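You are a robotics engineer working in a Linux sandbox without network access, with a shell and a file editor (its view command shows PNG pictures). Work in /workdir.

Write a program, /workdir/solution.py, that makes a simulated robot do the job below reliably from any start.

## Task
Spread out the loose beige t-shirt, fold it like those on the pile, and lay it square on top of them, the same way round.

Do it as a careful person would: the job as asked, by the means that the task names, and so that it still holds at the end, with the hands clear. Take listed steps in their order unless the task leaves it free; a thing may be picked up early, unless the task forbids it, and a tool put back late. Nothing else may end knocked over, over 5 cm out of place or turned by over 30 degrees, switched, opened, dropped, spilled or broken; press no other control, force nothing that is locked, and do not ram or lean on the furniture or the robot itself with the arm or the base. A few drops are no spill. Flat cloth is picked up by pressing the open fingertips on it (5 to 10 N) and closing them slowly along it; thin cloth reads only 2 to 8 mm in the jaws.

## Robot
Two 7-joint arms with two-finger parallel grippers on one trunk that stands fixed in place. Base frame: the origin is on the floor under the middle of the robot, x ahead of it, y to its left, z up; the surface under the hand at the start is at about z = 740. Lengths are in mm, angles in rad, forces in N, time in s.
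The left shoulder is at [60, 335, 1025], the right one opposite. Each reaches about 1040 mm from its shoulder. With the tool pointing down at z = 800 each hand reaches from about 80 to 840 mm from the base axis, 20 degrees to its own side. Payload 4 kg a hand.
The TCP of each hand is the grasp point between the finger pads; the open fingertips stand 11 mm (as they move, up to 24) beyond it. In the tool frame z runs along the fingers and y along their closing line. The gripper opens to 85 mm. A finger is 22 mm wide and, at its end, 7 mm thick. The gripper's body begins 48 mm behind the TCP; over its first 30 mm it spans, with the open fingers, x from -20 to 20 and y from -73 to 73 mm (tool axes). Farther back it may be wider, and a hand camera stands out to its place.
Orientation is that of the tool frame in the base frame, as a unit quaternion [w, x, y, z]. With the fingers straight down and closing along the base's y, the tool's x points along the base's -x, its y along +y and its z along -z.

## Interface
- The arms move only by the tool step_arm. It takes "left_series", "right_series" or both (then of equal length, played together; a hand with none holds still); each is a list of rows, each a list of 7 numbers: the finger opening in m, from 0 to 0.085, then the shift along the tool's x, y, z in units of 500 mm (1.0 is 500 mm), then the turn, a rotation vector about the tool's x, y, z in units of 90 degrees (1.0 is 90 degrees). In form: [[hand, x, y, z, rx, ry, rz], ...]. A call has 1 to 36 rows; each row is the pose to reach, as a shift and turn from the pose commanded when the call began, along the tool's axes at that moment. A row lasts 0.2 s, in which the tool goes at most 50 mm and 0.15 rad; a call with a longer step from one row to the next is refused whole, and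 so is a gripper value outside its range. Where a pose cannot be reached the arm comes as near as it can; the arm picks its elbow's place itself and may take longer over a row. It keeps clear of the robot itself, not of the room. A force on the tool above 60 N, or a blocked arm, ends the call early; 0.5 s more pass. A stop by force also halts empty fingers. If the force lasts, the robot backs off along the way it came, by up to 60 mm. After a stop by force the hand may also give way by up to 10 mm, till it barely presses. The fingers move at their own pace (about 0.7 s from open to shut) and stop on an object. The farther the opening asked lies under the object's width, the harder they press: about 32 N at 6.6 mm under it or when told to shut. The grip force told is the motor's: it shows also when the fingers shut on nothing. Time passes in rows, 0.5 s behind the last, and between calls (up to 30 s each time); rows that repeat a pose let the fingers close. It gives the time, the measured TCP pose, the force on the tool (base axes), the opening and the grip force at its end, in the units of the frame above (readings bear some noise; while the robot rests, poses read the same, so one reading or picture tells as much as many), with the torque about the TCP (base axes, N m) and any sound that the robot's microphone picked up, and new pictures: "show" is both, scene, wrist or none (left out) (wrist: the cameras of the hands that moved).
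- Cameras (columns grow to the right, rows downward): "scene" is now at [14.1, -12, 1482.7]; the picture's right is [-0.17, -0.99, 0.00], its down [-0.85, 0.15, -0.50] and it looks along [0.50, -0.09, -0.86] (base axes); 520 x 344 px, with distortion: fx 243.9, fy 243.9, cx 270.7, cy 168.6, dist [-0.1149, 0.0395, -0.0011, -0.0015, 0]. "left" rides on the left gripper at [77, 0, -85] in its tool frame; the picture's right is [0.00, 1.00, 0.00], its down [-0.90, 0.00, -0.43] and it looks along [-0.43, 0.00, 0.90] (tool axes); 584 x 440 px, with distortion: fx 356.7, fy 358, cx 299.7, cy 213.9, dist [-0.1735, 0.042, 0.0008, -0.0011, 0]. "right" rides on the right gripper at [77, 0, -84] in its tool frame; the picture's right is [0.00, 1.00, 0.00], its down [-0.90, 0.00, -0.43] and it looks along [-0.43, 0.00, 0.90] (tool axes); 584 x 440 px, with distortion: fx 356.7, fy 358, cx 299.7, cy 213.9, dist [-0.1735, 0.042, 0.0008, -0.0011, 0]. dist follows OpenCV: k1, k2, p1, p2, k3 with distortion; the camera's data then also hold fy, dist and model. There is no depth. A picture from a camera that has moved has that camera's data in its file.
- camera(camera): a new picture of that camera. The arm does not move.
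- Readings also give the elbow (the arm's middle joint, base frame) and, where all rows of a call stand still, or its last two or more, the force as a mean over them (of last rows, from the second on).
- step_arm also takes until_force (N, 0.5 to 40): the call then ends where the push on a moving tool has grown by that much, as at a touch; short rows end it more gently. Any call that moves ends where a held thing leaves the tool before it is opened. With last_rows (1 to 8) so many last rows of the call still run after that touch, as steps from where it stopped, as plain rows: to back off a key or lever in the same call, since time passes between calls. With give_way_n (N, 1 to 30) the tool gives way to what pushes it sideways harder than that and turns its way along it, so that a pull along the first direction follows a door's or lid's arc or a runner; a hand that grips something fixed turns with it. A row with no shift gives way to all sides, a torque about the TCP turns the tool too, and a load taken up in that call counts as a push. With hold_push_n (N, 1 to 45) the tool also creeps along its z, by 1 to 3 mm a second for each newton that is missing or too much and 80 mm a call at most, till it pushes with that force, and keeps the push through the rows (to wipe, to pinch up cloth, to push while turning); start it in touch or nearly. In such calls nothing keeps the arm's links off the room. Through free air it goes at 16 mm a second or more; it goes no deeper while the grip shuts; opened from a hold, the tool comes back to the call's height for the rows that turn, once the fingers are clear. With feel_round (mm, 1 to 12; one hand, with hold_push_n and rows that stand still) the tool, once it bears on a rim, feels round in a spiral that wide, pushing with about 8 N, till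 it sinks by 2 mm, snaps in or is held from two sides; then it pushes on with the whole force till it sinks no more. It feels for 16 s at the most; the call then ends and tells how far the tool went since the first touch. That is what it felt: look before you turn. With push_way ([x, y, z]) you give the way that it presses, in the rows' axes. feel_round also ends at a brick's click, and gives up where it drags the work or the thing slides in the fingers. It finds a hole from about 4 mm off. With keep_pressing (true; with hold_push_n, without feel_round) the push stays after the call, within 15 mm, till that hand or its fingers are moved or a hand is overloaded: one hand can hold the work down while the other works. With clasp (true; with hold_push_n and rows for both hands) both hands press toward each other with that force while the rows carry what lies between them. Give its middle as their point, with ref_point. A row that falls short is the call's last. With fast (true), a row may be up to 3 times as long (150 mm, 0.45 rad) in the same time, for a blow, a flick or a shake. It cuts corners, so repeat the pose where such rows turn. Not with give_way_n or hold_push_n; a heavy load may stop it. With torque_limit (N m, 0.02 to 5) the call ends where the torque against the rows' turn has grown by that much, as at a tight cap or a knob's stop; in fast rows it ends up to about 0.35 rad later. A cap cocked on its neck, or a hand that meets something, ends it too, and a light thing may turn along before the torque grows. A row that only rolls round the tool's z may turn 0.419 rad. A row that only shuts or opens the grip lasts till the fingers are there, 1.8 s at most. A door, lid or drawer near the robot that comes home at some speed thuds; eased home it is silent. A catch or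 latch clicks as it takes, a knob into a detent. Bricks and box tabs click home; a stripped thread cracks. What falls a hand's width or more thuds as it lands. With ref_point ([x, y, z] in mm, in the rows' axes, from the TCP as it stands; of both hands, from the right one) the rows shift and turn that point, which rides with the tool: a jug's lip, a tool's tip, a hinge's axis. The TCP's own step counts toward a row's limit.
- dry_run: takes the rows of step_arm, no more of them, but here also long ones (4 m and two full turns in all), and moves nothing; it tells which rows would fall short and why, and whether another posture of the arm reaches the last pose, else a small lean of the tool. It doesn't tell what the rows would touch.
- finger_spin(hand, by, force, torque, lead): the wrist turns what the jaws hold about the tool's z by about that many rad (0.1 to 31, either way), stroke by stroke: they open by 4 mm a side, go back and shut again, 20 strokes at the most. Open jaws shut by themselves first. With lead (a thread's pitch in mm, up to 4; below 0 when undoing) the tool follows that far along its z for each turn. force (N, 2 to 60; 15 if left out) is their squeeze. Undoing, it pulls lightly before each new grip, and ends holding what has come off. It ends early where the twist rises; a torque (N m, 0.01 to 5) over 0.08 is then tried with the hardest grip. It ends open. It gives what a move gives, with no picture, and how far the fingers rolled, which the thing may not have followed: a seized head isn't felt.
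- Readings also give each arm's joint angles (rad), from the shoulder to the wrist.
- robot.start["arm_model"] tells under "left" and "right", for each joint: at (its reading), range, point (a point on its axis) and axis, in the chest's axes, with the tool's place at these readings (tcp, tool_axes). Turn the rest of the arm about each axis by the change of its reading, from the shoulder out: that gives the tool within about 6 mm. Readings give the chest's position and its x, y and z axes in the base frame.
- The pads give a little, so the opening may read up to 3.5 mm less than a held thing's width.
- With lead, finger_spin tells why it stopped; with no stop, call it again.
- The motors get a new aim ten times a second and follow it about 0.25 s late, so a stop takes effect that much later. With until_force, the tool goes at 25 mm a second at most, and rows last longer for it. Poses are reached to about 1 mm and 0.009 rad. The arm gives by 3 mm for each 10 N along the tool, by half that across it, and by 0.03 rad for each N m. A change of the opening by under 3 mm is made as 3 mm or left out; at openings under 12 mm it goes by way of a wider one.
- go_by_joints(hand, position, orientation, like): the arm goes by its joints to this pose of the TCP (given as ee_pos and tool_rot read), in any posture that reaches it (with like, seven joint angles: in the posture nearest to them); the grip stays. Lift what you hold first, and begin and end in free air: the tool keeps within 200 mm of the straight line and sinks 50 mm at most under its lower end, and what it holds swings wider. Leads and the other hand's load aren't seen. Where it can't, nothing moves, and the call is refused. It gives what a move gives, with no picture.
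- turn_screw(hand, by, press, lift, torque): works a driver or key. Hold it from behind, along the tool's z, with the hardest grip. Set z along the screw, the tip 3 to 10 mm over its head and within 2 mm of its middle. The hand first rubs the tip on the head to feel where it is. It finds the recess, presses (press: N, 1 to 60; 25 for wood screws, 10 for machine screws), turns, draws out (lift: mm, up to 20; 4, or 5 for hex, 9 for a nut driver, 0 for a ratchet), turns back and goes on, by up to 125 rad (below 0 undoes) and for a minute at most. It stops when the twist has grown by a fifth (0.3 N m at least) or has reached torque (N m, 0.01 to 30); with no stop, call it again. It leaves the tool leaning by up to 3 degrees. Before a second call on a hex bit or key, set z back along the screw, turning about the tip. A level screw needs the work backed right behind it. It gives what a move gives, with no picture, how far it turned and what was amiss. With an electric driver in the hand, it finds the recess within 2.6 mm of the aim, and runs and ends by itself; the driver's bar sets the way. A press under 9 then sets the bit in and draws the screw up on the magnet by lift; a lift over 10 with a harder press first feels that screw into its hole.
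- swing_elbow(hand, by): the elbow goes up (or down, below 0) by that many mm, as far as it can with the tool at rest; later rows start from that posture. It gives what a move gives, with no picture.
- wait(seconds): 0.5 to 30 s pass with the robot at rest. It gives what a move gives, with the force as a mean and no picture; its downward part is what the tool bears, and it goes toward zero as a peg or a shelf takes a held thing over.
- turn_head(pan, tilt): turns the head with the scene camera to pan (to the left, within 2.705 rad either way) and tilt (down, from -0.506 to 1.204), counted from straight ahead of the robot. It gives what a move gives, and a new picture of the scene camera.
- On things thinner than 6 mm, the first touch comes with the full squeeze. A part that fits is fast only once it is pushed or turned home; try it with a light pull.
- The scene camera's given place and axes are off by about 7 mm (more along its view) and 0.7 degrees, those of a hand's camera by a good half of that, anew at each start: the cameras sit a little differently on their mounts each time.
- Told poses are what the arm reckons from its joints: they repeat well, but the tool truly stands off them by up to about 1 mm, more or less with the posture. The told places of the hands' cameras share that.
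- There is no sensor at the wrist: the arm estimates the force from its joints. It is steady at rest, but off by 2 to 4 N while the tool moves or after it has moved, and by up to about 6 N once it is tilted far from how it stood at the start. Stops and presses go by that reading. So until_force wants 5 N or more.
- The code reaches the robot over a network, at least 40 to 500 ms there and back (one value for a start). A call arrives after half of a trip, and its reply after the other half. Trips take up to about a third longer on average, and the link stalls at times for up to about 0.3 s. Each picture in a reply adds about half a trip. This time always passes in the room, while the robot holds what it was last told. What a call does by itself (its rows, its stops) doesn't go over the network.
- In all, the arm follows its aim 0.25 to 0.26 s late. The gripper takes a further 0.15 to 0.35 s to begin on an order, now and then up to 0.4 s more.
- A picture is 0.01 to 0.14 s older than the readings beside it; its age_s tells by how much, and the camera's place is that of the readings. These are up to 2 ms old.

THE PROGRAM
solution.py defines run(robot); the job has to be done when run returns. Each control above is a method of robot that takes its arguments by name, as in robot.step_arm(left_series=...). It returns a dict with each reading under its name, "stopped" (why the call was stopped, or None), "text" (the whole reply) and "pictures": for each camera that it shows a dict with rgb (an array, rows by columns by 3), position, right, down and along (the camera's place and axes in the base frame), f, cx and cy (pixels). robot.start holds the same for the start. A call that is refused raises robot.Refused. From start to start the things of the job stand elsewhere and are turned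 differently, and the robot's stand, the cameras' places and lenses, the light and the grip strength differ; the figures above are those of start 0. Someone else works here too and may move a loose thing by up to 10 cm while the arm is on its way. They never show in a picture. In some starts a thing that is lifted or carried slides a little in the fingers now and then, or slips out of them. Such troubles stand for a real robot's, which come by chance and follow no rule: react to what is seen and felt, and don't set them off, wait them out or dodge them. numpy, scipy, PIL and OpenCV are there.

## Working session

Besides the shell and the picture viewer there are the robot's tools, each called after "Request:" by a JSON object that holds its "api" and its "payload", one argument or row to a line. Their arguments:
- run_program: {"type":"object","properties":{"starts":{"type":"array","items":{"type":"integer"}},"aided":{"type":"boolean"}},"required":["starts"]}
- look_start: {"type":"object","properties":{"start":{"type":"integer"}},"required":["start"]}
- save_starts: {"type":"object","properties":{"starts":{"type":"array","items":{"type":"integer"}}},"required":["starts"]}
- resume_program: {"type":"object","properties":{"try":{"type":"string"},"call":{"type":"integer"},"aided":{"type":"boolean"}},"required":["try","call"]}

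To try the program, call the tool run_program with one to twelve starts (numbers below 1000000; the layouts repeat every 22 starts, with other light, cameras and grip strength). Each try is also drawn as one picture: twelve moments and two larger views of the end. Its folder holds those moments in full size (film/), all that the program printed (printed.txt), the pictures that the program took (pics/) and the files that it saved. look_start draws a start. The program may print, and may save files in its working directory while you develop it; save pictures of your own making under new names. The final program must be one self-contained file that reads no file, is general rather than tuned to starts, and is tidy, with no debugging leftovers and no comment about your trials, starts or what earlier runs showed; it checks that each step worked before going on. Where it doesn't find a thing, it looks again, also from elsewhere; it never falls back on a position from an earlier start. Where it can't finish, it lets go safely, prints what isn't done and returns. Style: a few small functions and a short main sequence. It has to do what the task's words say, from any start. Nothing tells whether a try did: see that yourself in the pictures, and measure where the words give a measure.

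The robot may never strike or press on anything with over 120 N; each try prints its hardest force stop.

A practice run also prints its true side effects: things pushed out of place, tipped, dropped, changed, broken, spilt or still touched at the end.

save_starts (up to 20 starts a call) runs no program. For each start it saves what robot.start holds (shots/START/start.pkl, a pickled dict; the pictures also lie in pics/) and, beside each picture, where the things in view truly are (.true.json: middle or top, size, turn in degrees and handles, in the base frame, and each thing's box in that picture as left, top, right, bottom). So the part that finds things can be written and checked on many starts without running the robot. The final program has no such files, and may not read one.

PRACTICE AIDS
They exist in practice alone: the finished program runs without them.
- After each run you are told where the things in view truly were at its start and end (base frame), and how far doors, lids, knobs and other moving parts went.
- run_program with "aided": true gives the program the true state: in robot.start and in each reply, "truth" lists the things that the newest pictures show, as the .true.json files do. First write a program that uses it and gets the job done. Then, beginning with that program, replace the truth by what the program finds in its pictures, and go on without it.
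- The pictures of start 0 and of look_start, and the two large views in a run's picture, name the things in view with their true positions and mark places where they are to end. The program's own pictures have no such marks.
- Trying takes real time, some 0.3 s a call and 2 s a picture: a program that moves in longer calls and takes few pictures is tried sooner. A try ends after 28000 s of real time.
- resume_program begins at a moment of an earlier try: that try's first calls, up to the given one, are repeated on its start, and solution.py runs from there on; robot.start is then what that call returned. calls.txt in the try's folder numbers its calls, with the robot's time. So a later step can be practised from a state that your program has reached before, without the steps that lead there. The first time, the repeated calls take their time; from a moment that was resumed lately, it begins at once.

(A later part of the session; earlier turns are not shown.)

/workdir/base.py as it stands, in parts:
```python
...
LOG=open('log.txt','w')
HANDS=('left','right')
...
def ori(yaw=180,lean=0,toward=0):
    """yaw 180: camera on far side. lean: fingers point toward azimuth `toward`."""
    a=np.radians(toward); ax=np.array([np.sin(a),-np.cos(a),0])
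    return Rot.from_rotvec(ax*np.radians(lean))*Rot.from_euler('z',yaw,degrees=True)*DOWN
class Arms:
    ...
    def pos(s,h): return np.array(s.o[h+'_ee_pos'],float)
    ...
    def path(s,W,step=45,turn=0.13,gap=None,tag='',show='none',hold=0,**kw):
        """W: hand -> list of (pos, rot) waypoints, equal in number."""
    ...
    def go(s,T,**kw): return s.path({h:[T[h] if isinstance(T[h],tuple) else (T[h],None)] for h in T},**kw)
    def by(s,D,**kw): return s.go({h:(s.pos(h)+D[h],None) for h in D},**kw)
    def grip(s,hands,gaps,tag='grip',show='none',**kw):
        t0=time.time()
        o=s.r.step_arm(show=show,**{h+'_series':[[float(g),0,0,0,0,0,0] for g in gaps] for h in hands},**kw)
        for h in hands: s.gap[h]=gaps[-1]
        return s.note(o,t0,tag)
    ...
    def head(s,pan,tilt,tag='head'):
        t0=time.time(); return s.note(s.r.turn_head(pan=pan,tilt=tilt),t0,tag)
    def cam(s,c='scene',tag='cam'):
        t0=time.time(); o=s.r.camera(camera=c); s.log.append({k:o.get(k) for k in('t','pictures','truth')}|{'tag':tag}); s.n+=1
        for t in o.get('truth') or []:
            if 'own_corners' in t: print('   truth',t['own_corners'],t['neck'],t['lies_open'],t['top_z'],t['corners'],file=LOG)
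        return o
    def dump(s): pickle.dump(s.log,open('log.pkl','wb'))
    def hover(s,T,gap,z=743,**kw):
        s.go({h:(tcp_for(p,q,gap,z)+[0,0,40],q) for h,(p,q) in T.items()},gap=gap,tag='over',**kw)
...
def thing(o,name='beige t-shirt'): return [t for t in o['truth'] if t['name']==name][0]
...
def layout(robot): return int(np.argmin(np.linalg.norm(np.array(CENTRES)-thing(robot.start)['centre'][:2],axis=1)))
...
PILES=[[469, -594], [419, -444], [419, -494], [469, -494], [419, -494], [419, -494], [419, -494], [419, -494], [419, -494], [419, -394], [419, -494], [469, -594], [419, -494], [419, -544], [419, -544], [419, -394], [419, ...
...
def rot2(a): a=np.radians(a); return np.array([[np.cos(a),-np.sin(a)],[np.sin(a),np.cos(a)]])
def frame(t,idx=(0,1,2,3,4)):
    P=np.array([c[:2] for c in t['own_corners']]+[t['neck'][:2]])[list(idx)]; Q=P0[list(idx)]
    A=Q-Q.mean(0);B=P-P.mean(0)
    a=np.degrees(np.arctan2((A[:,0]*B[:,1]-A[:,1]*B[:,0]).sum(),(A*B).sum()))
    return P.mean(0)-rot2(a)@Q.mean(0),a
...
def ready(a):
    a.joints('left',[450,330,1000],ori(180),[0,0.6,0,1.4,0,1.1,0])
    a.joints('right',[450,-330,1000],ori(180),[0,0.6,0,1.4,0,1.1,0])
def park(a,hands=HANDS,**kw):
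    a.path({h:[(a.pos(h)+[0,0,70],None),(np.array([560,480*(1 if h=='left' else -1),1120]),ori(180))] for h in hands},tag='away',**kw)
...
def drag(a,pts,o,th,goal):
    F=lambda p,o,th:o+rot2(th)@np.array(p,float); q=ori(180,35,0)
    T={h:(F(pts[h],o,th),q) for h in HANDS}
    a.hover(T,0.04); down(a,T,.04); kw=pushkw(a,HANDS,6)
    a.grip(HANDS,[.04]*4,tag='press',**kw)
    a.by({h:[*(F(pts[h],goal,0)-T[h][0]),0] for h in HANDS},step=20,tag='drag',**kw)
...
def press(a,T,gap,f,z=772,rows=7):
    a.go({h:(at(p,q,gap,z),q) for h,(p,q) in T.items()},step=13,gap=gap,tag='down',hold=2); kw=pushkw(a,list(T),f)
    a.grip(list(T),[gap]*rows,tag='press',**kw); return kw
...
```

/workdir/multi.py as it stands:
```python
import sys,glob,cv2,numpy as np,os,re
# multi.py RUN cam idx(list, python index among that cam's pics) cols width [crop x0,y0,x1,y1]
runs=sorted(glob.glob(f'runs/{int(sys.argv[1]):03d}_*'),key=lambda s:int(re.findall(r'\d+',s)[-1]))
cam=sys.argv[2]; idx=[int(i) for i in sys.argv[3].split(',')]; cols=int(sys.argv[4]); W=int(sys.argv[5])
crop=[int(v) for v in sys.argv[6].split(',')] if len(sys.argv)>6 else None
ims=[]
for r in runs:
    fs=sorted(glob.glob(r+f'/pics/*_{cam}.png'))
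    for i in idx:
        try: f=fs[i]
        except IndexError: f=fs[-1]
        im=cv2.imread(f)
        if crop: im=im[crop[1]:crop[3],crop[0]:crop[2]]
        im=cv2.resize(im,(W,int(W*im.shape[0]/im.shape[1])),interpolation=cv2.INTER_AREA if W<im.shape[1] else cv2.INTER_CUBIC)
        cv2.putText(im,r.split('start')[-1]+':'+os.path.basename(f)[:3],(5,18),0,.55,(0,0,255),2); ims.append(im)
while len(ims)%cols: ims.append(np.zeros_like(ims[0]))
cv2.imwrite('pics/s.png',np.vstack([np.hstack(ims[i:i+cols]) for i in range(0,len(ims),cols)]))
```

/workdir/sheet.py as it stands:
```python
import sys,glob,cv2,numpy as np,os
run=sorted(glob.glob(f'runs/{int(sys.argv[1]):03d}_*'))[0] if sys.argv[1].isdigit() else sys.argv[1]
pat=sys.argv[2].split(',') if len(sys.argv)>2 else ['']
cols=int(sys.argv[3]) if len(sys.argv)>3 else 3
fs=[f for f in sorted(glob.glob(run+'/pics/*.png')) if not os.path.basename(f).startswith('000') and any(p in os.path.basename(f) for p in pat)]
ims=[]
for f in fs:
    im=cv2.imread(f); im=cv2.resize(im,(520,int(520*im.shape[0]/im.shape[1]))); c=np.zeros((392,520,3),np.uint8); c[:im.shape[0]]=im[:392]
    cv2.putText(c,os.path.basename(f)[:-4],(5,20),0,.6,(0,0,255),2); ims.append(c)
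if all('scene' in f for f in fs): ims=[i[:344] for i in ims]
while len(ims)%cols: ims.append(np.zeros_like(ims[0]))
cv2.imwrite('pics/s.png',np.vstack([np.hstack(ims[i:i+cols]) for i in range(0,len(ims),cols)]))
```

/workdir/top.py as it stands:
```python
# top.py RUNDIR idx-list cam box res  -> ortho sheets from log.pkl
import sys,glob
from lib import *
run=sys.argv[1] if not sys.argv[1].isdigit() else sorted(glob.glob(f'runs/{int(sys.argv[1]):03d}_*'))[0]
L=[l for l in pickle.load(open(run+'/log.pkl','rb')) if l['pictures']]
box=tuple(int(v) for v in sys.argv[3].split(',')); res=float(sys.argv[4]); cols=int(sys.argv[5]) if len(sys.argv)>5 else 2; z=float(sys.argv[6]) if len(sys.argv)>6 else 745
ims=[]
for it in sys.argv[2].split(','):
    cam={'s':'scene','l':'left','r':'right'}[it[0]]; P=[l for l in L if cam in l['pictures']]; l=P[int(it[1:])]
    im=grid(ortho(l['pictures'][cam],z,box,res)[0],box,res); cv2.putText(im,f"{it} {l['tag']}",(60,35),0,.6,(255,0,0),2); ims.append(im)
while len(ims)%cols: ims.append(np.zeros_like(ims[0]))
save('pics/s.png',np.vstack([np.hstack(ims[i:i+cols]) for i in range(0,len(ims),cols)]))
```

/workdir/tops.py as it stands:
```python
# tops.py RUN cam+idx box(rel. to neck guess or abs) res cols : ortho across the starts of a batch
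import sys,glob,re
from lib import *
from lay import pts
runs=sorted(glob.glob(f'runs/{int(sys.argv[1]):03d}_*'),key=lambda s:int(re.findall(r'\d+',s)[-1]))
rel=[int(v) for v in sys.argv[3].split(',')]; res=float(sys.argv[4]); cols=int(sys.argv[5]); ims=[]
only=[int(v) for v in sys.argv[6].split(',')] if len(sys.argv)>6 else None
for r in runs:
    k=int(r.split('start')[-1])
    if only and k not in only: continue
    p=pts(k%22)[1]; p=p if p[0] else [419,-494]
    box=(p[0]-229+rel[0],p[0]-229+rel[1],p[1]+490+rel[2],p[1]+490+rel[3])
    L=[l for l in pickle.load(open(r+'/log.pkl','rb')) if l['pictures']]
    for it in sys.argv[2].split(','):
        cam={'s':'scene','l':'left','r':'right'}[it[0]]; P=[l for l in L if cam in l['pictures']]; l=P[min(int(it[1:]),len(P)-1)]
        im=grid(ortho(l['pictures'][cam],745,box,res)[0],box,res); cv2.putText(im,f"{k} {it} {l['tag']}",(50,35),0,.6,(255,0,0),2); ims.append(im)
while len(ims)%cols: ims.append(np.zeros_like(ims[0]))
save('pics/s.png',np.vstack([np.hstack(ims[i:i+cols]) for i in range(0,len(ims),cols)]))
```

View /workdir/pics/s.png

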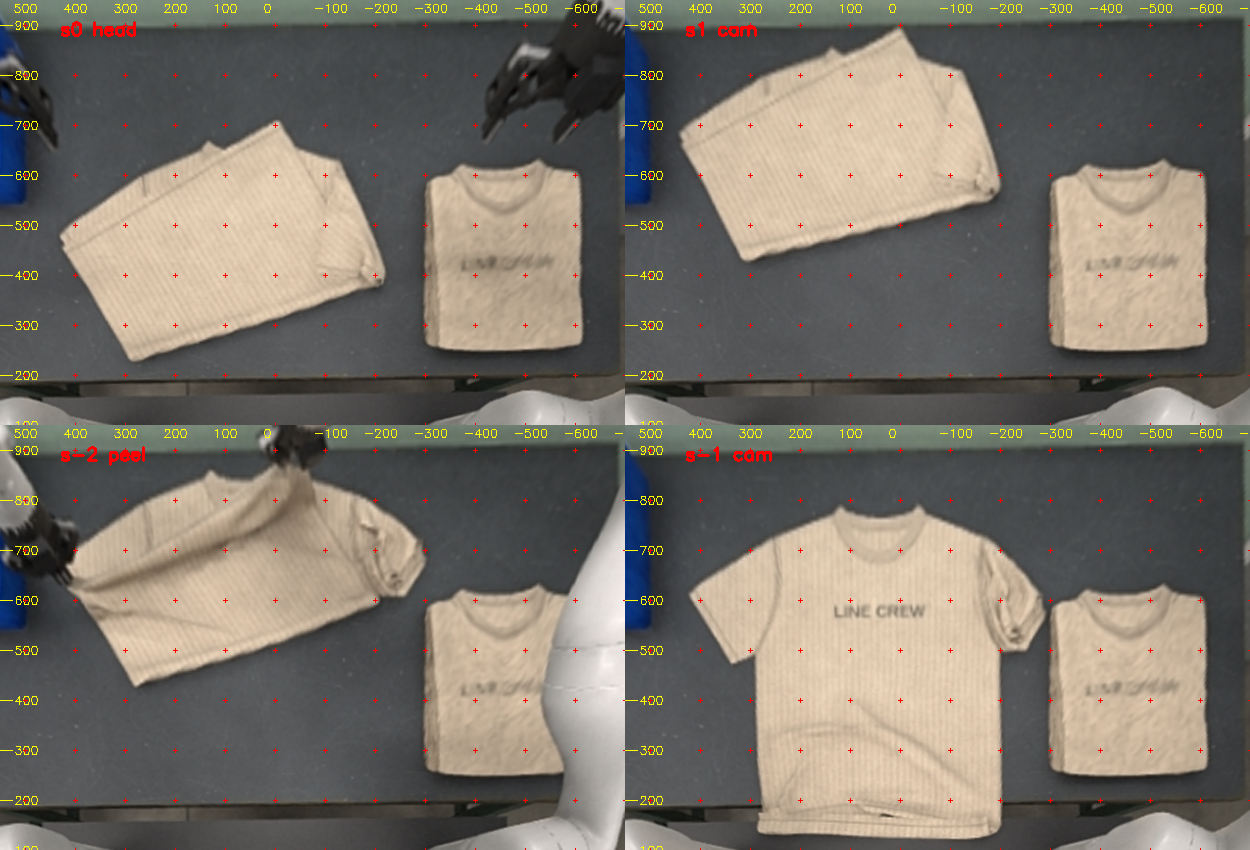

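```bash
cd /workdir && cat e4.py && cat lay.py && cat shots/1/pics/000_scene.true.json | tr -d ' \n' | head -c 2000; echo; ls -d runs/00[1-9]_* | tr '\n' ' '
```

```text
def run(robot):
    a=Arms(robot)
    try:
        t=thing(robot.start); k=layout(robot); pv,lv=k%4,k//4
        pile={0:(469,-594),1:(419,-444),2:(419,-494),3:(469,-494),9:(419,-394),11:(469,-594)}.get(k,(419,-494))
        xe=pile[0]-229; yc=max(30,pile[1]+143+400)
        a.joints('left',[450,300,950],ori(180),[0,0.6,0,1.4,0,1.1,0])
        a.joints('right',[450,-300,950],ori(180),[0,0.6,0,1.4,0,1.1,0])
        a.head(0,1.0)
        L,R=np.array(t['own_corners'])[:2,:2]; e=unit(L-R); n=np.array([e[1],-e[0]]); yaw=az(n); q=ori(180+yaw)
        TL=[(L-e*32-n*18,q),(L-e*6-n*36,ori(90+yaw)),(L-e*38-n*18,q),(L-e*32-n*18,q)][pv]
        T={'left':TL,'right':(R+e*30-n*18,q)}
        a.hover(T,0.05); a.pinch(T,push={'left':[3,4,5,3][pv],'right':7},z=745)
        if pv==3:
            a.path({h:[(a.pos(h)+[0,0,30],None),(a.pos(h)+[*(e*70),30],None),(a.pos(h)+[*(e*70),0],None)] for h in HANDS},step=30,tag='shift')
            a.grip(['left'],[0.05],show='wrist'); a.pinch({'left':(a.pos('left')[:2],q)})
        w=np.linalg.norm(a.pos('left')-a.pos('right'))/2-6
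        c=(a.pos('left')+a.pos('right'))/2
        def both(x,y,z,yw,lean,toe=0):
            d=np.array([-np.sin(np.radians(yw)),np.cos(np.radians(yw)),0])*w
            return {'left':(np.array([x,y,z])+d,ori(180+yw-toe-(90 if pv==1 else 0),lean,yw-toe)),'right':(np.array([x,y,z])-d,ori(180+yw+toe,lean,yw+toe))}
        def follow(L,**kw):
            B=[both(*l) for l in L]; return a.path({h:[b[h] for b in B] for h in HANDS},**kw)
        follow([(c[0]-10,c[1],830,yaw,0),(540,(c[1]+yc)/2,1050,yaw/2,25,10)],show='wrist',tag='lift')
        if lv==0:
            follow([(420,yc,1380,0,60,35),(xe+10,yc,1480,0,75,40)],show='scene',tag='hang',hold=3)
            follow([(xe+40,yc,1390,0,70,40),(xe+350,yc,1070,0,50,20),(xe+670,yc,775,0,38,0)],tag='lay')
        elif lv==1:
            follow([(420,yc,1350,0,60,35),(xe-50,yc,1420,0,75,45)],show='scene',tag='hang',hold=3)
            follow([(xe+30,yc,1300,0,70,40),(xe+350,yc,950,0,50,20),(xe+670,yc,810,0,38,0),(xe+670,yc,775,0,38,0)],tag='lay')
        else:
            follow([(420,yc,1380,0,60,35),(xe-20,yc,1480,0,75,45),(xe-20,yc,1250,0,65,45)],show='scene',tag='hang',hold=3)
            follow([(xe+150,yc,1000,0,50,35),(xe+350,yc,850,0,40,20),(xe+670,yc,810,0,38,0),(xe+670,yc,775,0,38,0)],tag='lay')
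        a.grip(HANDS,[0.05])
        a.path({h:[(a.pos(h)+[-10,0,60],None),(np.array([600,450*(1 if h=='left' else -1),1100]),ori(180))] for h in HANDS},tag='away')
        a.cam()
    finally: a.dump()
import json,glob,numpy as np
def things(k):
    T={}
    for f in glob.glob(f'shots/{k}/pics/000_*.true.json'):
        for t in json.load(open(f))['things']: T[(t['name'],t['centre'][2] if 'fold' in t['name'] else 0)]=t
    return list(T.values())
def pts(k):
    T=things(k)
    s=[t for t in T if 'own_corners' in t][0]; p=[t for t in T if t['name'].startswith('folded')]
    if p: p=max(p,key=lambda t:t['centre'][2])['centre'][:2]
    else: p=([list(np.array(t['centre'][:2])-[276,1044]) for t in T if 'tote' in t['name']]+[[0,0]])[0]
    return np.array([c[:2] for c in s['own_corners']]+[s['neck'][:2]]),p
if __name__=='__main__':
  P0,_=pts(0); out=[]
  for k in range(22):
    P,p=pts(k); A=P0-P0.mean(0);B=P-P.mean(0)
    a=np.arctan2((A[:,0]*B[:,1]-A[:,1]*B[:,0]).sum(),(A*B).sum()); R=np.array([[np.cos(a),-np.sin(a)],[np.sin(a),np.cos(a)]])
    f=lambda q:(np.array(q)-P0.mean(0))@R.T+P.mean(0)
    print(k,'rot %.1f'%np.degrees(a),'res %.1f'%np.abs(A@R.T-B).max(),'neck',P[4],'pile',np.array(p),'xe',p[0]-229,'foldL',f([258,163]).round(),'Rtip',f([505,-478]).round(),'L',P[0]); out.append([int(v) for v in p])
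  print(out)
{"time_s":0.0,"things":[{"name":"beiget-shirt","centre":[452.0,79.0,745.0],"corners":[[234.0,283.0,753.0],[376.0,-213.0,759.0],[702.0,-18.0,742.0],[481.0,421.0,742.0]],"top_z":774.0,"own_corners":[[456.0,414.0,748.0],[702.0,-18.0,742.0],[423.0,-85.0,752.0],[502.0,403.0,741.0]],"lies_open":0.54,"neck":[643.0,45.0,742.0],"box":[209,119,369,203]},{"name":"bluelaundrytote","centre":[695.0,600.0,782.0],"size":[300.0,230.0,85.0],"yaw":0.0,"tilt":0,"foot_top_z":[740.0,825.0],"box":[148,58,227,121]},{"name":"foldedbeiget-shirt","centre":[419.0,-444.0,769.0],"size":[286.0,372.0,20.0],"yaw":-89.0,"tilt":0,"foot_top_z":[760.0,779.0],"box":[392,159,483,271]},{"name":"foldedbeiget-shirt","centre":[436.0,-439.0,749.0],"size":[286.0,372.0,20.0],"yaw":-91.0,"tilt":0,"foot_top_z":[736.0,762.0],"box":[386,160,473,271]}]}
runs/002_start1 runs/004_start0 runs/005_start0 runs/006_start0 runs/006_start1 runs/006_start2 runs/007_start0 runs/007_start1 runs/007_start10 runs/007_start11 runs/007_start2 runs/007_start3 runs/007_start4 runs/007_start5 runs/007_start6 runs/007_start7 runs/007_start8 runs/007_start9 runs/008_start0 runs/008_start1 runs/008_start10 runs/008_start11 runs/008_start2 runs/008_start3 runs/008_start4 runs/008_start5 runs/008_start6 runs/008_start7 runs/008_start8 runs/008_start9 runs/009_start0 
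```

```bash
cd /workdir && cat > e9.py <<'EOF'
def run(robot):
    a=Arms(robot)
    try:
        t=thing(robot.start); k=layout(robot); pile=PILES[k]; xe=pile[0]-229; yc=pile[1]+530
        pv,lv=k%2,(k//2)%4
        print('VARIANT',pv,lv,file=LOG)
        ready(a); a.head(0,1.0)
        o,th=frame(t); F=lambda p:o+rot2(th)@np.array(p,float)
        pts={'left':[(-27,143),(-53,195)][pv],'right':[(-30,-146),(-36,-156)][pv]}; dy={'left':22,'right':-12}
        T={h:(F(pts[h]),ori(180+th+dy[h])) for h in HANDS}
        a.hover(T,0.04)
        for h in HANDS: a.grip([h],[0],tag='pinch',**press(a,{h:T[h]},.04,7,z=771,rows=4))
        c=(a.pos('left')+a.pos('right'))/2
        def both(x,y,z,yw,lean,toe=0):
            return {h:(np.array([*(np.array([x,y])+rot2(yw)@(np.array(pts[h])*[1,.97]+[30,0])),z]),ori(180+yw+dy[h]-s*toe,lean,yw-s*toe)) for h,s in(('left',1),('right',-1))}
        def follow(L,**kw):
            B=[both(*l) for l in L]; return a.path({h:[b[h] for b in B] for h in HANDS},**kw)
        c=F((-30,0))
        follow([(c[0]-15,c[1],850,th,5)],show='both',tag='lift')
        follow([(470,(c[1]+yc)/2,1100,th/2,35,15),(350,yc,1380,0,60,35),(xe+30,yc,1470,0,75,40)],show='scene',tag='hang',hold=3)
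        if lv==0: follow([(xe+40,yc,1390,0,70,40),(xe+350,yc,1050,0,50,20),(xe+650,yc,778,0,38,0)],tag='lay')
        if lv==1: follow([(xe-20,yc,1380,0,70,45),(xe+200,yc,1000,0,50,30),(xe+450,yc,830,0,40,10),(xe+650,yc,778,0,38,0)],tag='lay')
        if lv==2: follow([(xe+40,yc,1390,0,70,40),(xe+350,yc,1050,0,50,20),(xe+650,yc,800,0,38,0)],tag='lay',fast=True,step=140,turn=.4,hold=2); follow([(xe+650,yc,778,0,38,0)])
        if lv==3: follow([(xe+40,yc,1390,0,70,40),(xe+400,yc,1050,0,50,20),(xe+660,yc,940,0,50,0),(xe+600,yc,778,0,38,0),(xe+650,yc,778,0,38,0)],tag='lay')
        a.grip(HANDS,[0.04])
        park(a); a.cam()
    finally: a.dump()
EOF
cat base.py e9.py > solution.py
```

```text
(no output)
```

Request:
{"api": "run_program", "payload": {
  "starts": [0,1,2,3,4,5,6,7],
  "aided": true
}}

```text
start 0: the program ran to its end; ended at 60 s after 16 calls; force stops 0; side effects: none; picture: runs/013_start0/film.png
truly, at the start (base frame, mm): beige t-shirt middle [467.0, -50.0, 745.0], its own corners (two of the hem, then the upper outer ends) [[486.0, 284.0, 748.0], [712.0, -157.0, 742.0], [431.0, -213.0, 752.0], [531.0, 272.0, 741.0]], the middle of its top edge [656.0, -93.0, 742.0], 54% lying open; folded beige t-shirt middle [469.0, -594.0, 769.0], turned -89.0 degrees; folded beige t-shirt middle [486.0, -589.0, 749.0], turned -91.0 degrees; blue laundry tote middle [745.0, 450.0, 782.0], turned 0.0 degrees
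truly, at the end (base frame, mm): beige t-shirt middle [621.0, -62.0, 748.0], its own corners (two of the hem, then the upper outer ends) [[278.0, 115.0, 742.0], [314.0, -225.0, 742.0], [720.0, -156.0, 750.0], [686.0, 117.0, 781.0]], the middle of its top edge [935.0, -58.0, 742.0], 71% lying open; folded beige t-shirt middle [469.0, -594.0, 769.0], turned -89.0 degrees; folded beige t-shirt middle [486.0, -589.0, 749.0], turned -91.0 degrees; blue laundry tote middle [745.0, 450.0, 782.0], turned 0.0 degrees

start 1: the program ran to its end; ended at 52 s after 16 calls; force stops 0; side effects: none; picture: runs/013_start1/film.png
truly, at the start (base frame, mm): beige t-shirt middle [452.0, 79.0, 745.0], its own corners (two of the hem, then the upper outer ends) [[456.0, 414.0, 748.0], [702.0, -18.0, 742.0], [423.0, -85.0, 752.0], [502.0, 403.0, 741.0]], the middle of its top edge [643.0, 45.0, 742.0], 54% lying open; blue laundry tote middle [695.0, 600.0, 782.0], turned 0.0 degrees; folded beige t-shirt middle [419.0, -444.0, 769.0], turned -89.0 degrees; folded beige t-shirt middle [436.0, -439.0, 749.0], turned -91.0 degrees
truly, at the end (base frame, mm): beige t-shirt middle [574.0, 102.0, 747.0], its own corners (two of the hem, then the upper outer ends) [[224.0, 344.0, 742.0], [272.0, -68.0, 745.0], [682.0, -152.0, 741.0], [740.0, 280.0, 741.0]], the middle of its top edge [880.0, 89.0, 742.0], 79% lying open; folded beige t-shirt middle [419.0, -444.0, 769.0], turned -89.0 degrees; folded beige t-shirt middle [436.0, -439.0, 749.0], turned -91.0 degrees; blue laundry tote middle [695.0, 600.0, 782.0], turned 0.0 degrees

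start 2: the program ran to its end; ended at 54 s after 16 calls; force stops 0; side effects: crew tee is still touched; picture: runs/013_start2/film.png
truly, at the start (base frame, mm): beige t-shirt middle [466.0, 31.0, 745.0], its own corners (two of the hem, then the upper outer ends) [[445.0, 365.0, 748.0], [722.0, -46.0, 742.0], [449.0, -135.0, 752.0], [491.0, 358.0, 741.0]], the middle of its top edge [658.0, 11.0, 742.0], 54% lying open; folded beige t-shirt middle [419.0, -494.0, 769.0], turned -89.0 degrees
truly, at the end (base frame, mm): beige t-shirt middle [326.0, 33.0, 758.0], its own corners (two of the hem, then the upper outer ends) [[258.0, 205.0, 743.0], [232.0, -94.0, 743.0], [370.0, -160.0, 752.0], [342.0, 243.0, 749.0]], the middle of its top edge [413.0, 9.0, 751.0], 31% lying open; folded beige t-shirt middle [419.0, -494.0, 769.0], turned -89.0 degrees; blue laundry tote middle [695.0, 550.0, 782.0], turned 0.0 degrees; folded beige t-shirt middle [436.0, -489.0, 749.0], turned -91.0 degrees

start 3: the program ran to its end; ended at 56 s after 16 calls; force stops 0; side effects: none; picture: runs/013_start3/film.png
truly, at the start (base frame, mm): beige t-shirt middle [502.0, 20.0, 745.0], its own corners (two of the hem, then the upper outer ends) [[522.0, 354.0, 748.0], [747.0, -88.0, 742.0], [465.0, -143.0, 752.0], [567.0, 342.0, 741.0]], the middle of its top edge [691.0, -23.0, 742.0], 54% lying open; folded beige t-shirt middle [469.0, -494.0, 769.0], turned -89.0 degrees; folded beige t-shirt middle [486.0, -489.0, 749.0], turned -91.0 degrees
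truly, at the end (base frame, mm): beige t-shirt middle [619.0, 46.0, 745.0], its own corners (two of the hem, then the upper outer ends) [[272.0, 297.0, 749.0], [255.0, -135.0, 742.0], [704.0, -157.0, 767.0], [741.0, 297.0, 746.0]], the middle of its top edge [926.0, 28.0, 742.0], 83% lying open; folded beige t-shirt middle [469.0, -494.0, 769.0], turned -89.0 degrees; folded beige t-shirt middle [486.0, -489.0, 749.0], turned -91.0 degrees; blue laundry tote middle [745.0, 550.0, 782.0], turned 0.0 degrees

start 4: the program ran to its end; ended at 65 s after 17 calls; force stops 0; side effects: none; picture: runs/013_start4/film.png
truly, at the start (base frame, mm): beige t-shirt middle [511.0, 1.0, 745.0], its own corners (two of the hem, then the upper outer ends) [[524.0, 335.0, 748.0], [759.0, -102.0, 742.0], [478.0, -163.0, 752.0], [570.0, 324.0, 741.0]], the middle of its top edge [701.0, -38.0, 742.0], 54% lying open; folded beige t-shirt middle [419.0, -494.0, 769.0], turned -89.0 degrees; folded beige t-shirt middle [436.0, -489.0, 749.0], turned -91.0 degrees
truly, at the end (base frame, mm): beige t-shirt middle [574.0, 39.0, 748.0], its own corners (two of the hem, then the upper outer ends) [[215.0, 228.0, 742.0], [264.0, -112.0, 745.0], [670.0, -55.0, 757.0], [646.0, 238.0, 753.0]], the middle of its top edge [884.0, 54.0, 742.0], 70% lying open; folded beige t-shirt middle [419.0, -494.0, 769.0], turned -89.0 degrees; blue laundry tote middle [695.0, 550.0, 782.0], turned 0.0 degrees; folded beige t-shirt middle [436.0, -489.0, 749.0], turned -91.0 degrees

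start 5: the program ran to its end; ended at 59 s after 17 calls; force stops 0; side effects: none; picture: runs/013_start5/film.png
truly, at the start (base frame, mm): beige t-shirt middle [422.0, 51.0, 745.0], its own corners (two of the hem, then the upper outer ends) [[431.0, 385.0, 748.0], [670.0, -50.0, 742.0], [390.0, -114.0, 752.0], [477.0, 374.0, 741.0]], the middle of its top edge [612.0, 13.0, 742.0], 54% lying open
truly, at the end (base frame, mm): beige t-shirt middle [576.0, 49.0, 748.0], its own corners (two of the hem, then the upper outer ends) [[238.0, 297.0, 742.0], [301.0, -130.0, 745.0], [674.0, -176.0, 750.0], [693.0, 295.0, 741.0]], the middle of its top edge [884.0, 34.0, 742.0], 77% lying open; folded beige t-shirt middle [419.0, -494.0, 769.0], turned -89.0 degrees; blue laundry tote middle [695.0, 550.0, 782.0], turned 0.0 degrees; folded beige t-shirt middle [436.0, -489.0, 749.0], turned -91.0 degrees

start 6: the program ran to its end; ended at 59 s after 16 calls; force stops 0; side effects: none; picture: runs/013_start6/film.png
truly, at the start (base frame, mm): beige t-shirt middle [465.0, 42.0, 745.0], its own corners (two of the hem, then the upper outer ends) [[479.0, 376.0, 748.0], [712.0, -62.0, 742.0], [432.0, -122.0, 752.0], [524.0, 364.0, 741.0]], the middle of its top edge [655.0, 2.0, 742.0], 54% lying open; folded beige t-shirt middle [419.0, -494.0, 769.0], turned -89.0 degrees; folded beige t-shirt middle [436.0, -489.0, 749.0], turned -91.0 degrees
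truly, at the end (base frame, mm): beige t-shirt middle [636.0, 35.0, 749.0], its own corners (two of the hem, then the upper outer ends) [[285.0, 215.0, 742.0], [297.0, -104.0, 742.0], [803.0, -97.0, 741.0], [756.0, 262.0, 741.0]], the middle of its top edge [878.0, 49.0, 742.0], 63% lying open; folded beige t-shirt middle [419.0, -494.0, 769.0], turned -89.0 degrees; blue laundry tote middle [695.0, 550.0, 782.0], turned 0.0 degrees; folded beige t-shirt middle [436.0, -489.0, 749.0], turned -91.0 degrees

start 7: the program ran to its end; ended at 59 s after 16 calls; force stops 0; side effects: none; picture: runs/013_start7/film.png
truly, at the start (base frame, mm): beige t-shirt middle [485.0, 54.0, 745.0], its own corners (two of the hem, then the upper outer ends) [[532.0, 385.0, 748.0], [721.0, -74.0, 742.0], [436.0, -106.0, 752.0], [576.0, 369.0, 741.0]], the middle of its top edge [670.0, -5.0, 742.0], 54% lying open; folded beige t-shirt middle [419.0, -494.0, 769.0], turned -89.0 degrees; folded beige t-shirt middle [436.0, -489.0, 749.0], turned -91.0 degrees
truly, at the end (base frame, mm): beige t-shirt middle [637.0, 59.0, 748.0], its own corners (two of the hem, then the upper outer ends) [[287.0, 298.0, 742.0], [338.0, -141.0, 752.0], [730.0, -145.0, 762.0], [847.0, 253.0, 741.0]], the middle of its top edge [879.0, 40.0, 742.0], 72% lying open; folded beige t-shirt middle [419.0, -494.0, 769.0], turned -89.0 degrees; blue laundry tote middle [695.0, 550.0, 782.0], turned 0.0 degrees; folded beige t-shirt middle [436.0, -489.0, 749.0], turned -91.0 degrees
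```

```bash
cd /workdir && python tops.py 13 s-1 -80,730,-420,480 2.4 4 && cp pics/s.png pics/a.png && python multi.py 13 scene -2 4 380 && grep -h -i "reach\|stop" runs/013_*/log.txt | cut -c1-300
```

```text
[13] lay t=47.7 real=72 l:[352, 174, 1071] F[-2.3, -4.0, -2.4] g2.0 r:[368, -105, 1039] F[-1.1, -0.8, 1.0] g3.2  left hand out of reach, approached as far as the arm can: row 12 (row 12: joint 4 at its end (1 is at the shoulder); short by 39.0 mm and 0.035 rad)
```

View /workdir/pics/a.png

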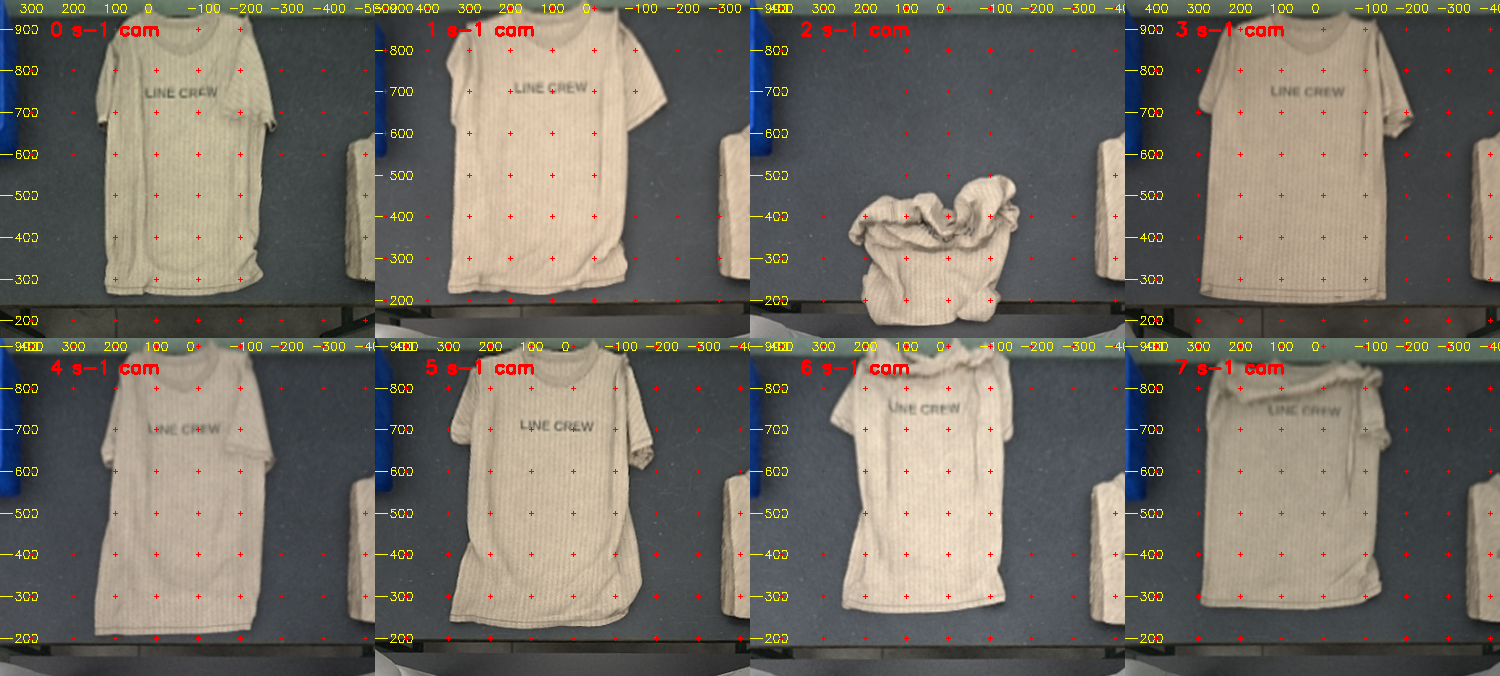

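View /workdir/pics/s.png

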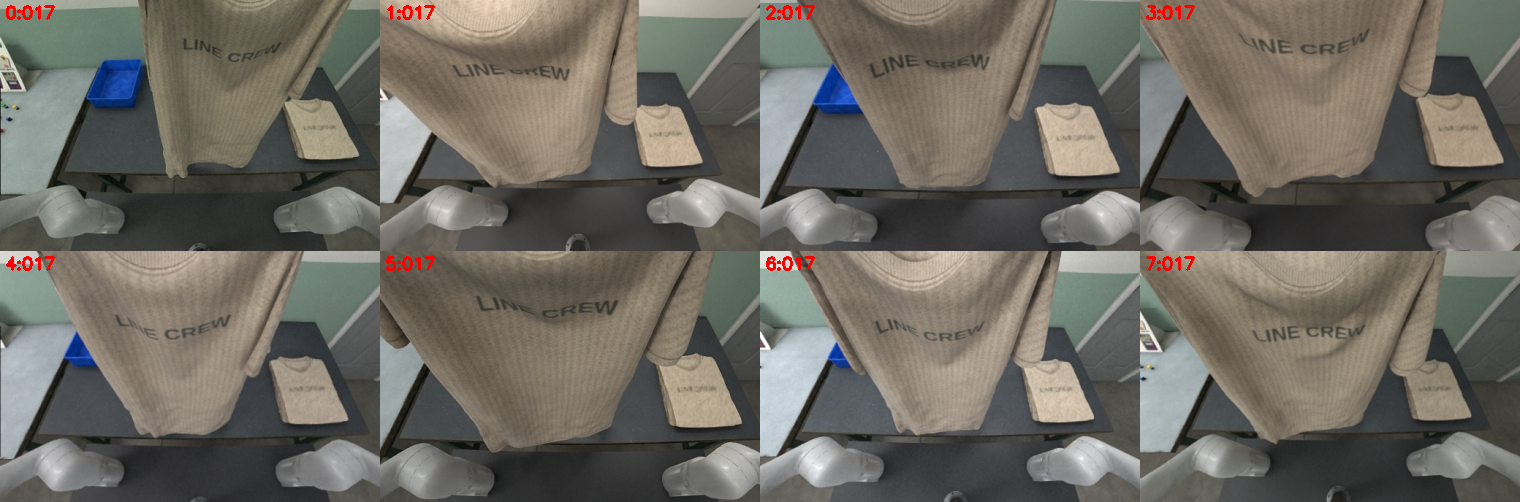

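```bash
cd /workdir && tail -4 runs/010_start1/calls.txt | cut -c1-200; cat > e10.py <<'EOF'
def run(robot):
    a=Arms(robot)
    try:
        pile=PILES[1]; xe=pile[0]-229; yc=30
        t=thing(a.cam()); o=np.array(t['neck'][:2]); th=0; F=lambda p:o+rot2(th)@np.array(p,float)
        goal=np.array([xe+665,yc+20])
        drag(a,{'left':(-60,170),'right':(-60,-170)},o,th,goal); park(a)
        t=thing(a.cam()); o=np.array(t['neck'][:2])
        for s,far,near in((1,'left','right'),(-1,'right','left')):
            P={far:F((-40,143*s)),near:F((-590,143*s))}; Q={far:ori(180,35,0),near:ori(180)}
            a.go({near:([*P[near],900],Q[near])},tag='near')
            a.hover({h:(P[h],Q[h]) for h in HANDS},.05)
            for h in HANDS: a.grip([h],[0],tag='pinch',**press(a,{h:(P[h],Q[h])},.05,7,z=771,rows=4))
            S={h:a.pos(h) for h in HANDS}; H={far:235,near:140}
            def wp(u,v): return {h:(S[h]+[0,-s*H[h]*u,H[h]*v],None) for h in HANDS}
            a.path({h:[wp(.15,.25)[h],wp(1,1)[h]] for h in HANDS},step=35,tag='peel',show='scene',hold=2)
            a.path({h:[wp(1,.85)[h],wp(0,.03)[h]] for h in HANDS},step=30,tag='lay',show='scene')
            a.grip(HANDS,[.025])
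            a.by({h:[0,0,90] for h in HANDS},tag='up'); park(a,[near]); park(a,[far]); a.cam()
    finally: a.dump()
EOF
cat base.py e10.py > solution.py
```

```text
25 79.3 s step_arm
26 82.4 s step_arm
27 84.2 s step_arm
28 84.3 s camera
```

Request:
{"api": "resume_program", "payload": {
  "try": "010_start1",
  "call": 27,
  "aided": true
}}

```text
start 1: the program ran to its end; ended at 175 s after 37 calls; force stops 0; side effects: none; picture: runs/014_start1/film.png
truly, at the start (base frame, mm): beige t-shirt middle [452.0, 79.0, 745.0], its own corners (two of the hem, then the upper outer ends) [[456.0, 414.0, 748.0], [702.0, -18.0, 742.0], [423.0, -85.0, 752.0], [502.0, 403.0, 741.0]], the middle of its top edge [643.0, 45.0, 742.0], 54% lying open; blue laundry tote middle [695.0, 600.0, 782.0], turned 0.0 degrees; folded beige t-shirt middle [419.0, -444.0, 769.0], turned -89.0 degrees; folded beige t-shirt middle [436.0, -439.0, 749.0], turned -91.0 degrees
truly, at the end (base frame, mm): beige t-shirt middle [545.0, 97.0, 758.0], its own corners (two of the hem, then the upper outer ends) [[294.0, 150.0, 741.0], [288.0, -3.0, 762.0], [737.0, 65.0, 756.0], [737.0, 29.0, 755.0]], the middle of its top edge [825.0, 121.0, 750.0], 30% lying open; blue laundry tote middle [695.0, 600.0, 782.0], turned 0.0 degrees
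```

```bash
cd /workdir && python top.py runs/014_start1 s1,s4,s7 100,950,-400,500 1.8 3 && cp pics/s.png pics/a.png && python sheet.py 14 scene 3 && cut -c1-170 runs/014_start1/log.txt | sed -n 8,45p
```

```text
[8] near t=101.2 real=2 l:[562, 482, 1117] F[0.9, -0.1, 0.9] g40.7 r:[245, 188, 900] F[-0.1, -1.0, 0.7] g40.0 
[9] over t=104.0 real=1 l:[795, 188, 806] F[-0.5, 0.3, -0.4] g50.8 r:[245, 189, 802] F[0.2, -0.5, 0.0] g49.9 
[10] down t=105.6 real=3 l:[794, 188, 770] F[-0.4, -0.9, 0.2] g50.8 r:[246, 188, 802] F[0.6, -0.5, -0.4] g49.9 
[11] press t=107.0 real=4 l:[795, 187, 765] F[-1.9, -0.2, 6.4] g50.8 r:[245, 188, 802] F[0.5, -0.5, -0.6] g49.9 
[12] pinch t=110.5 real=16 l:[795, 183, 768] F[-3.0, -3.4, 7.7] g3.5 r:[245, 188, 802] F[0.6, -0.5, -0.5] g49.9 
[13] down t=112.1 real=8 l:[795, 183, 768] F[-3.0, -3.5, 7.7] g3.5 r:[245, 188, 771] F[0.6, -1.7, 0.3] g49.9 
[14] press t=113.5 real=8 l:[795, 183, 768] F[-2.9, -3.4, 7.5] g3.5 r:[245, 189, 766] F[-1.0, -2.4, 6.5] g50.4 
[15] pinch t=119.0 real=37 l:[795, 183, 768] F[-2.9, -3.4, 7.4] g3.5 r:[245, 190, 769] F[-0.1, -0.5, 7.8] g4.8 
[16] peel t=122.0 real=21 l:[798, -48, 996] F[-2.6, 0.0, -1.1] g3.3 r:[246, 48, 905] F[1.3, 0.1, -0.5] g4.4 
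[17] lay t=125.0 real=22 l:[797, 182, 775] F[-1.0, -1.4, 1.5] g3.3 r:[245, 191, 774] F[-0.4, -1.5, 1.4] g4.4 
[18] grip t=126.5 real=9 l:[796, 183, 774] F[-1.3, 0.0, 0.3] g25.3 r:[245, 191, 774] F[-1.0, 0.5, 0.0] g24.4 
[19] up t=127.4 real=5 l:[796, 183, 864] F[-0.6, 0.7, -0.1] g25.3 r:[245, 190, 864] F[0.7, -0.4, -1.1] g24.4 
[20] away t=132.6 real=3 l:[796, 183, 864] F[-0.5, 0.3, -0.3] g25.3 r:[560, -478, 1120] F[-0.2, -0.6, 2.4] g24.4 
[21] away t=135.5 real=3 l:[560, 480, 1120] F[1.4, -0.5, 0.4] g25.3 r:[560, -479, 1120] F[-0.2, -1.9, 0.4] g24.4 
   truth [[294.0, 150.0, 741.0], [262.0, -148.0, 745.0], [669.0, -249.0, 760.0], [737.0, 32.0, 756.0]] [838.0, 65.0, 742.0] 0.69 771.0 [[224.0, 190.0, 753.0], [229.0, -16
[23] near t=140.2 real=3 l:[245, -97, 900] F[0.5, -0.5, 1.0] g25.3 r:[560, -479, 1120] F[0.4, -1.1, -0.8] g24.4 
[24] over t=144.1 real=2 l:[245, -100, 802] F[0.3, 0.2, 0.6] g50.4 r:[794, -98, 806] F[1.8, -2.1, -0.3] g50.4 
[25] down t=145.7 real=6 l:[245, -98, 771] F[0.6, -1.3, 0.0] g50.4 r:[794, -98, 806] F[1.9, -1.8, -0.3] g50.4 
[26] press t=147.0 real=7 l:[245, -99, 765] F[-0.1, -0.9, 6.9] g50.8 r:[794, -98, 807] F[1.8, -1.7, -0.3] g50.4 
[27] pinch t=152.6 real=39 l:[245, -99, 769] F[0.1, -1.0, 7.1] g5.9 r:[794, -98, 807] F[2.0, -1.9, 0.0] g50.4 
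[28] down t=154.2 real=12 l:[245, -99, 769] F[0.2, -1.0, 7.2] g5.9 r:[794, -99, 771] F[1.1, -0.9, -0.3] g50.4 
[29] press t=155.6 real=11 l:[245, -99, 769] F[0.3, -1.0, 7.0] g5.9 r:[795, -99, 766] F[0.1, -2.5, 6.1] g50.8 
[30] pinch t=161.1 real=41 l:[245, -99, 769] F[0.3, -1.0, 7.0] g5.9 r:[796, -97, 769] F[3.1, -1.9, 6.9] g4.0 
[31] peel t=165.0 real=23 l:[245, 41, 906] F[1.5, -0.4, -0.8] g5.3 r:[794, 109, 975] F[1.4, -2.7, -0.2] g3.5  right hand out of reach, approached as far as the arm can: r
[32] lay t=166.3 real=7 l:[244, 42, 888] F[1.3, 0.1, 0.6] g5.3 r:[793, 113, 974] F[0.8, -1.4, -0.1] g3.5  right hand out of reach, approached as far as the arm can: row 1
[33] grip t=167.8 real=9 l:[245, 42, 888] F[0.6, 0.1, 0.6] g25.3 r:[793, 114, 974] F[1.8, -2.2, 1.0] g24.9 
[34] up t=169.3 real=6 l:[244, 42, 933] F[0.1, -0.3, -0.6] g25.3 r:[792, 113, 985] F[1.8, -2.3, -0.1] g24.9  right hand out of reach, approached as far as the arm can: ro
[35] away t=173.6 real=2 l:[562, 477, 1122] F[1.2, -0.3, -0.1] g25.3 r:[792, 113, 985] F[1.3, -2.3, 0.9] g24.9 
[36] away t=175.0 real=1 l:[562, 477, 1122] F[1.3, -0.2, -0.2] g25.3 r:[790, 112, 996] F[2.4, -2.1, -0.4] g24.9  right hand out of reach, approached as far as the arm can
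   truth [[294.0, 150.0, 741.0], [288.0, -3.0, 762.0], [737.0, 65.0, 756.0], [737.0, 29.0, 755.0]] [825.0, 121.0, 750.0] 0.3 811.0 [[224.0, 182.0, 760.0], [231.0, 8.0, 74
```

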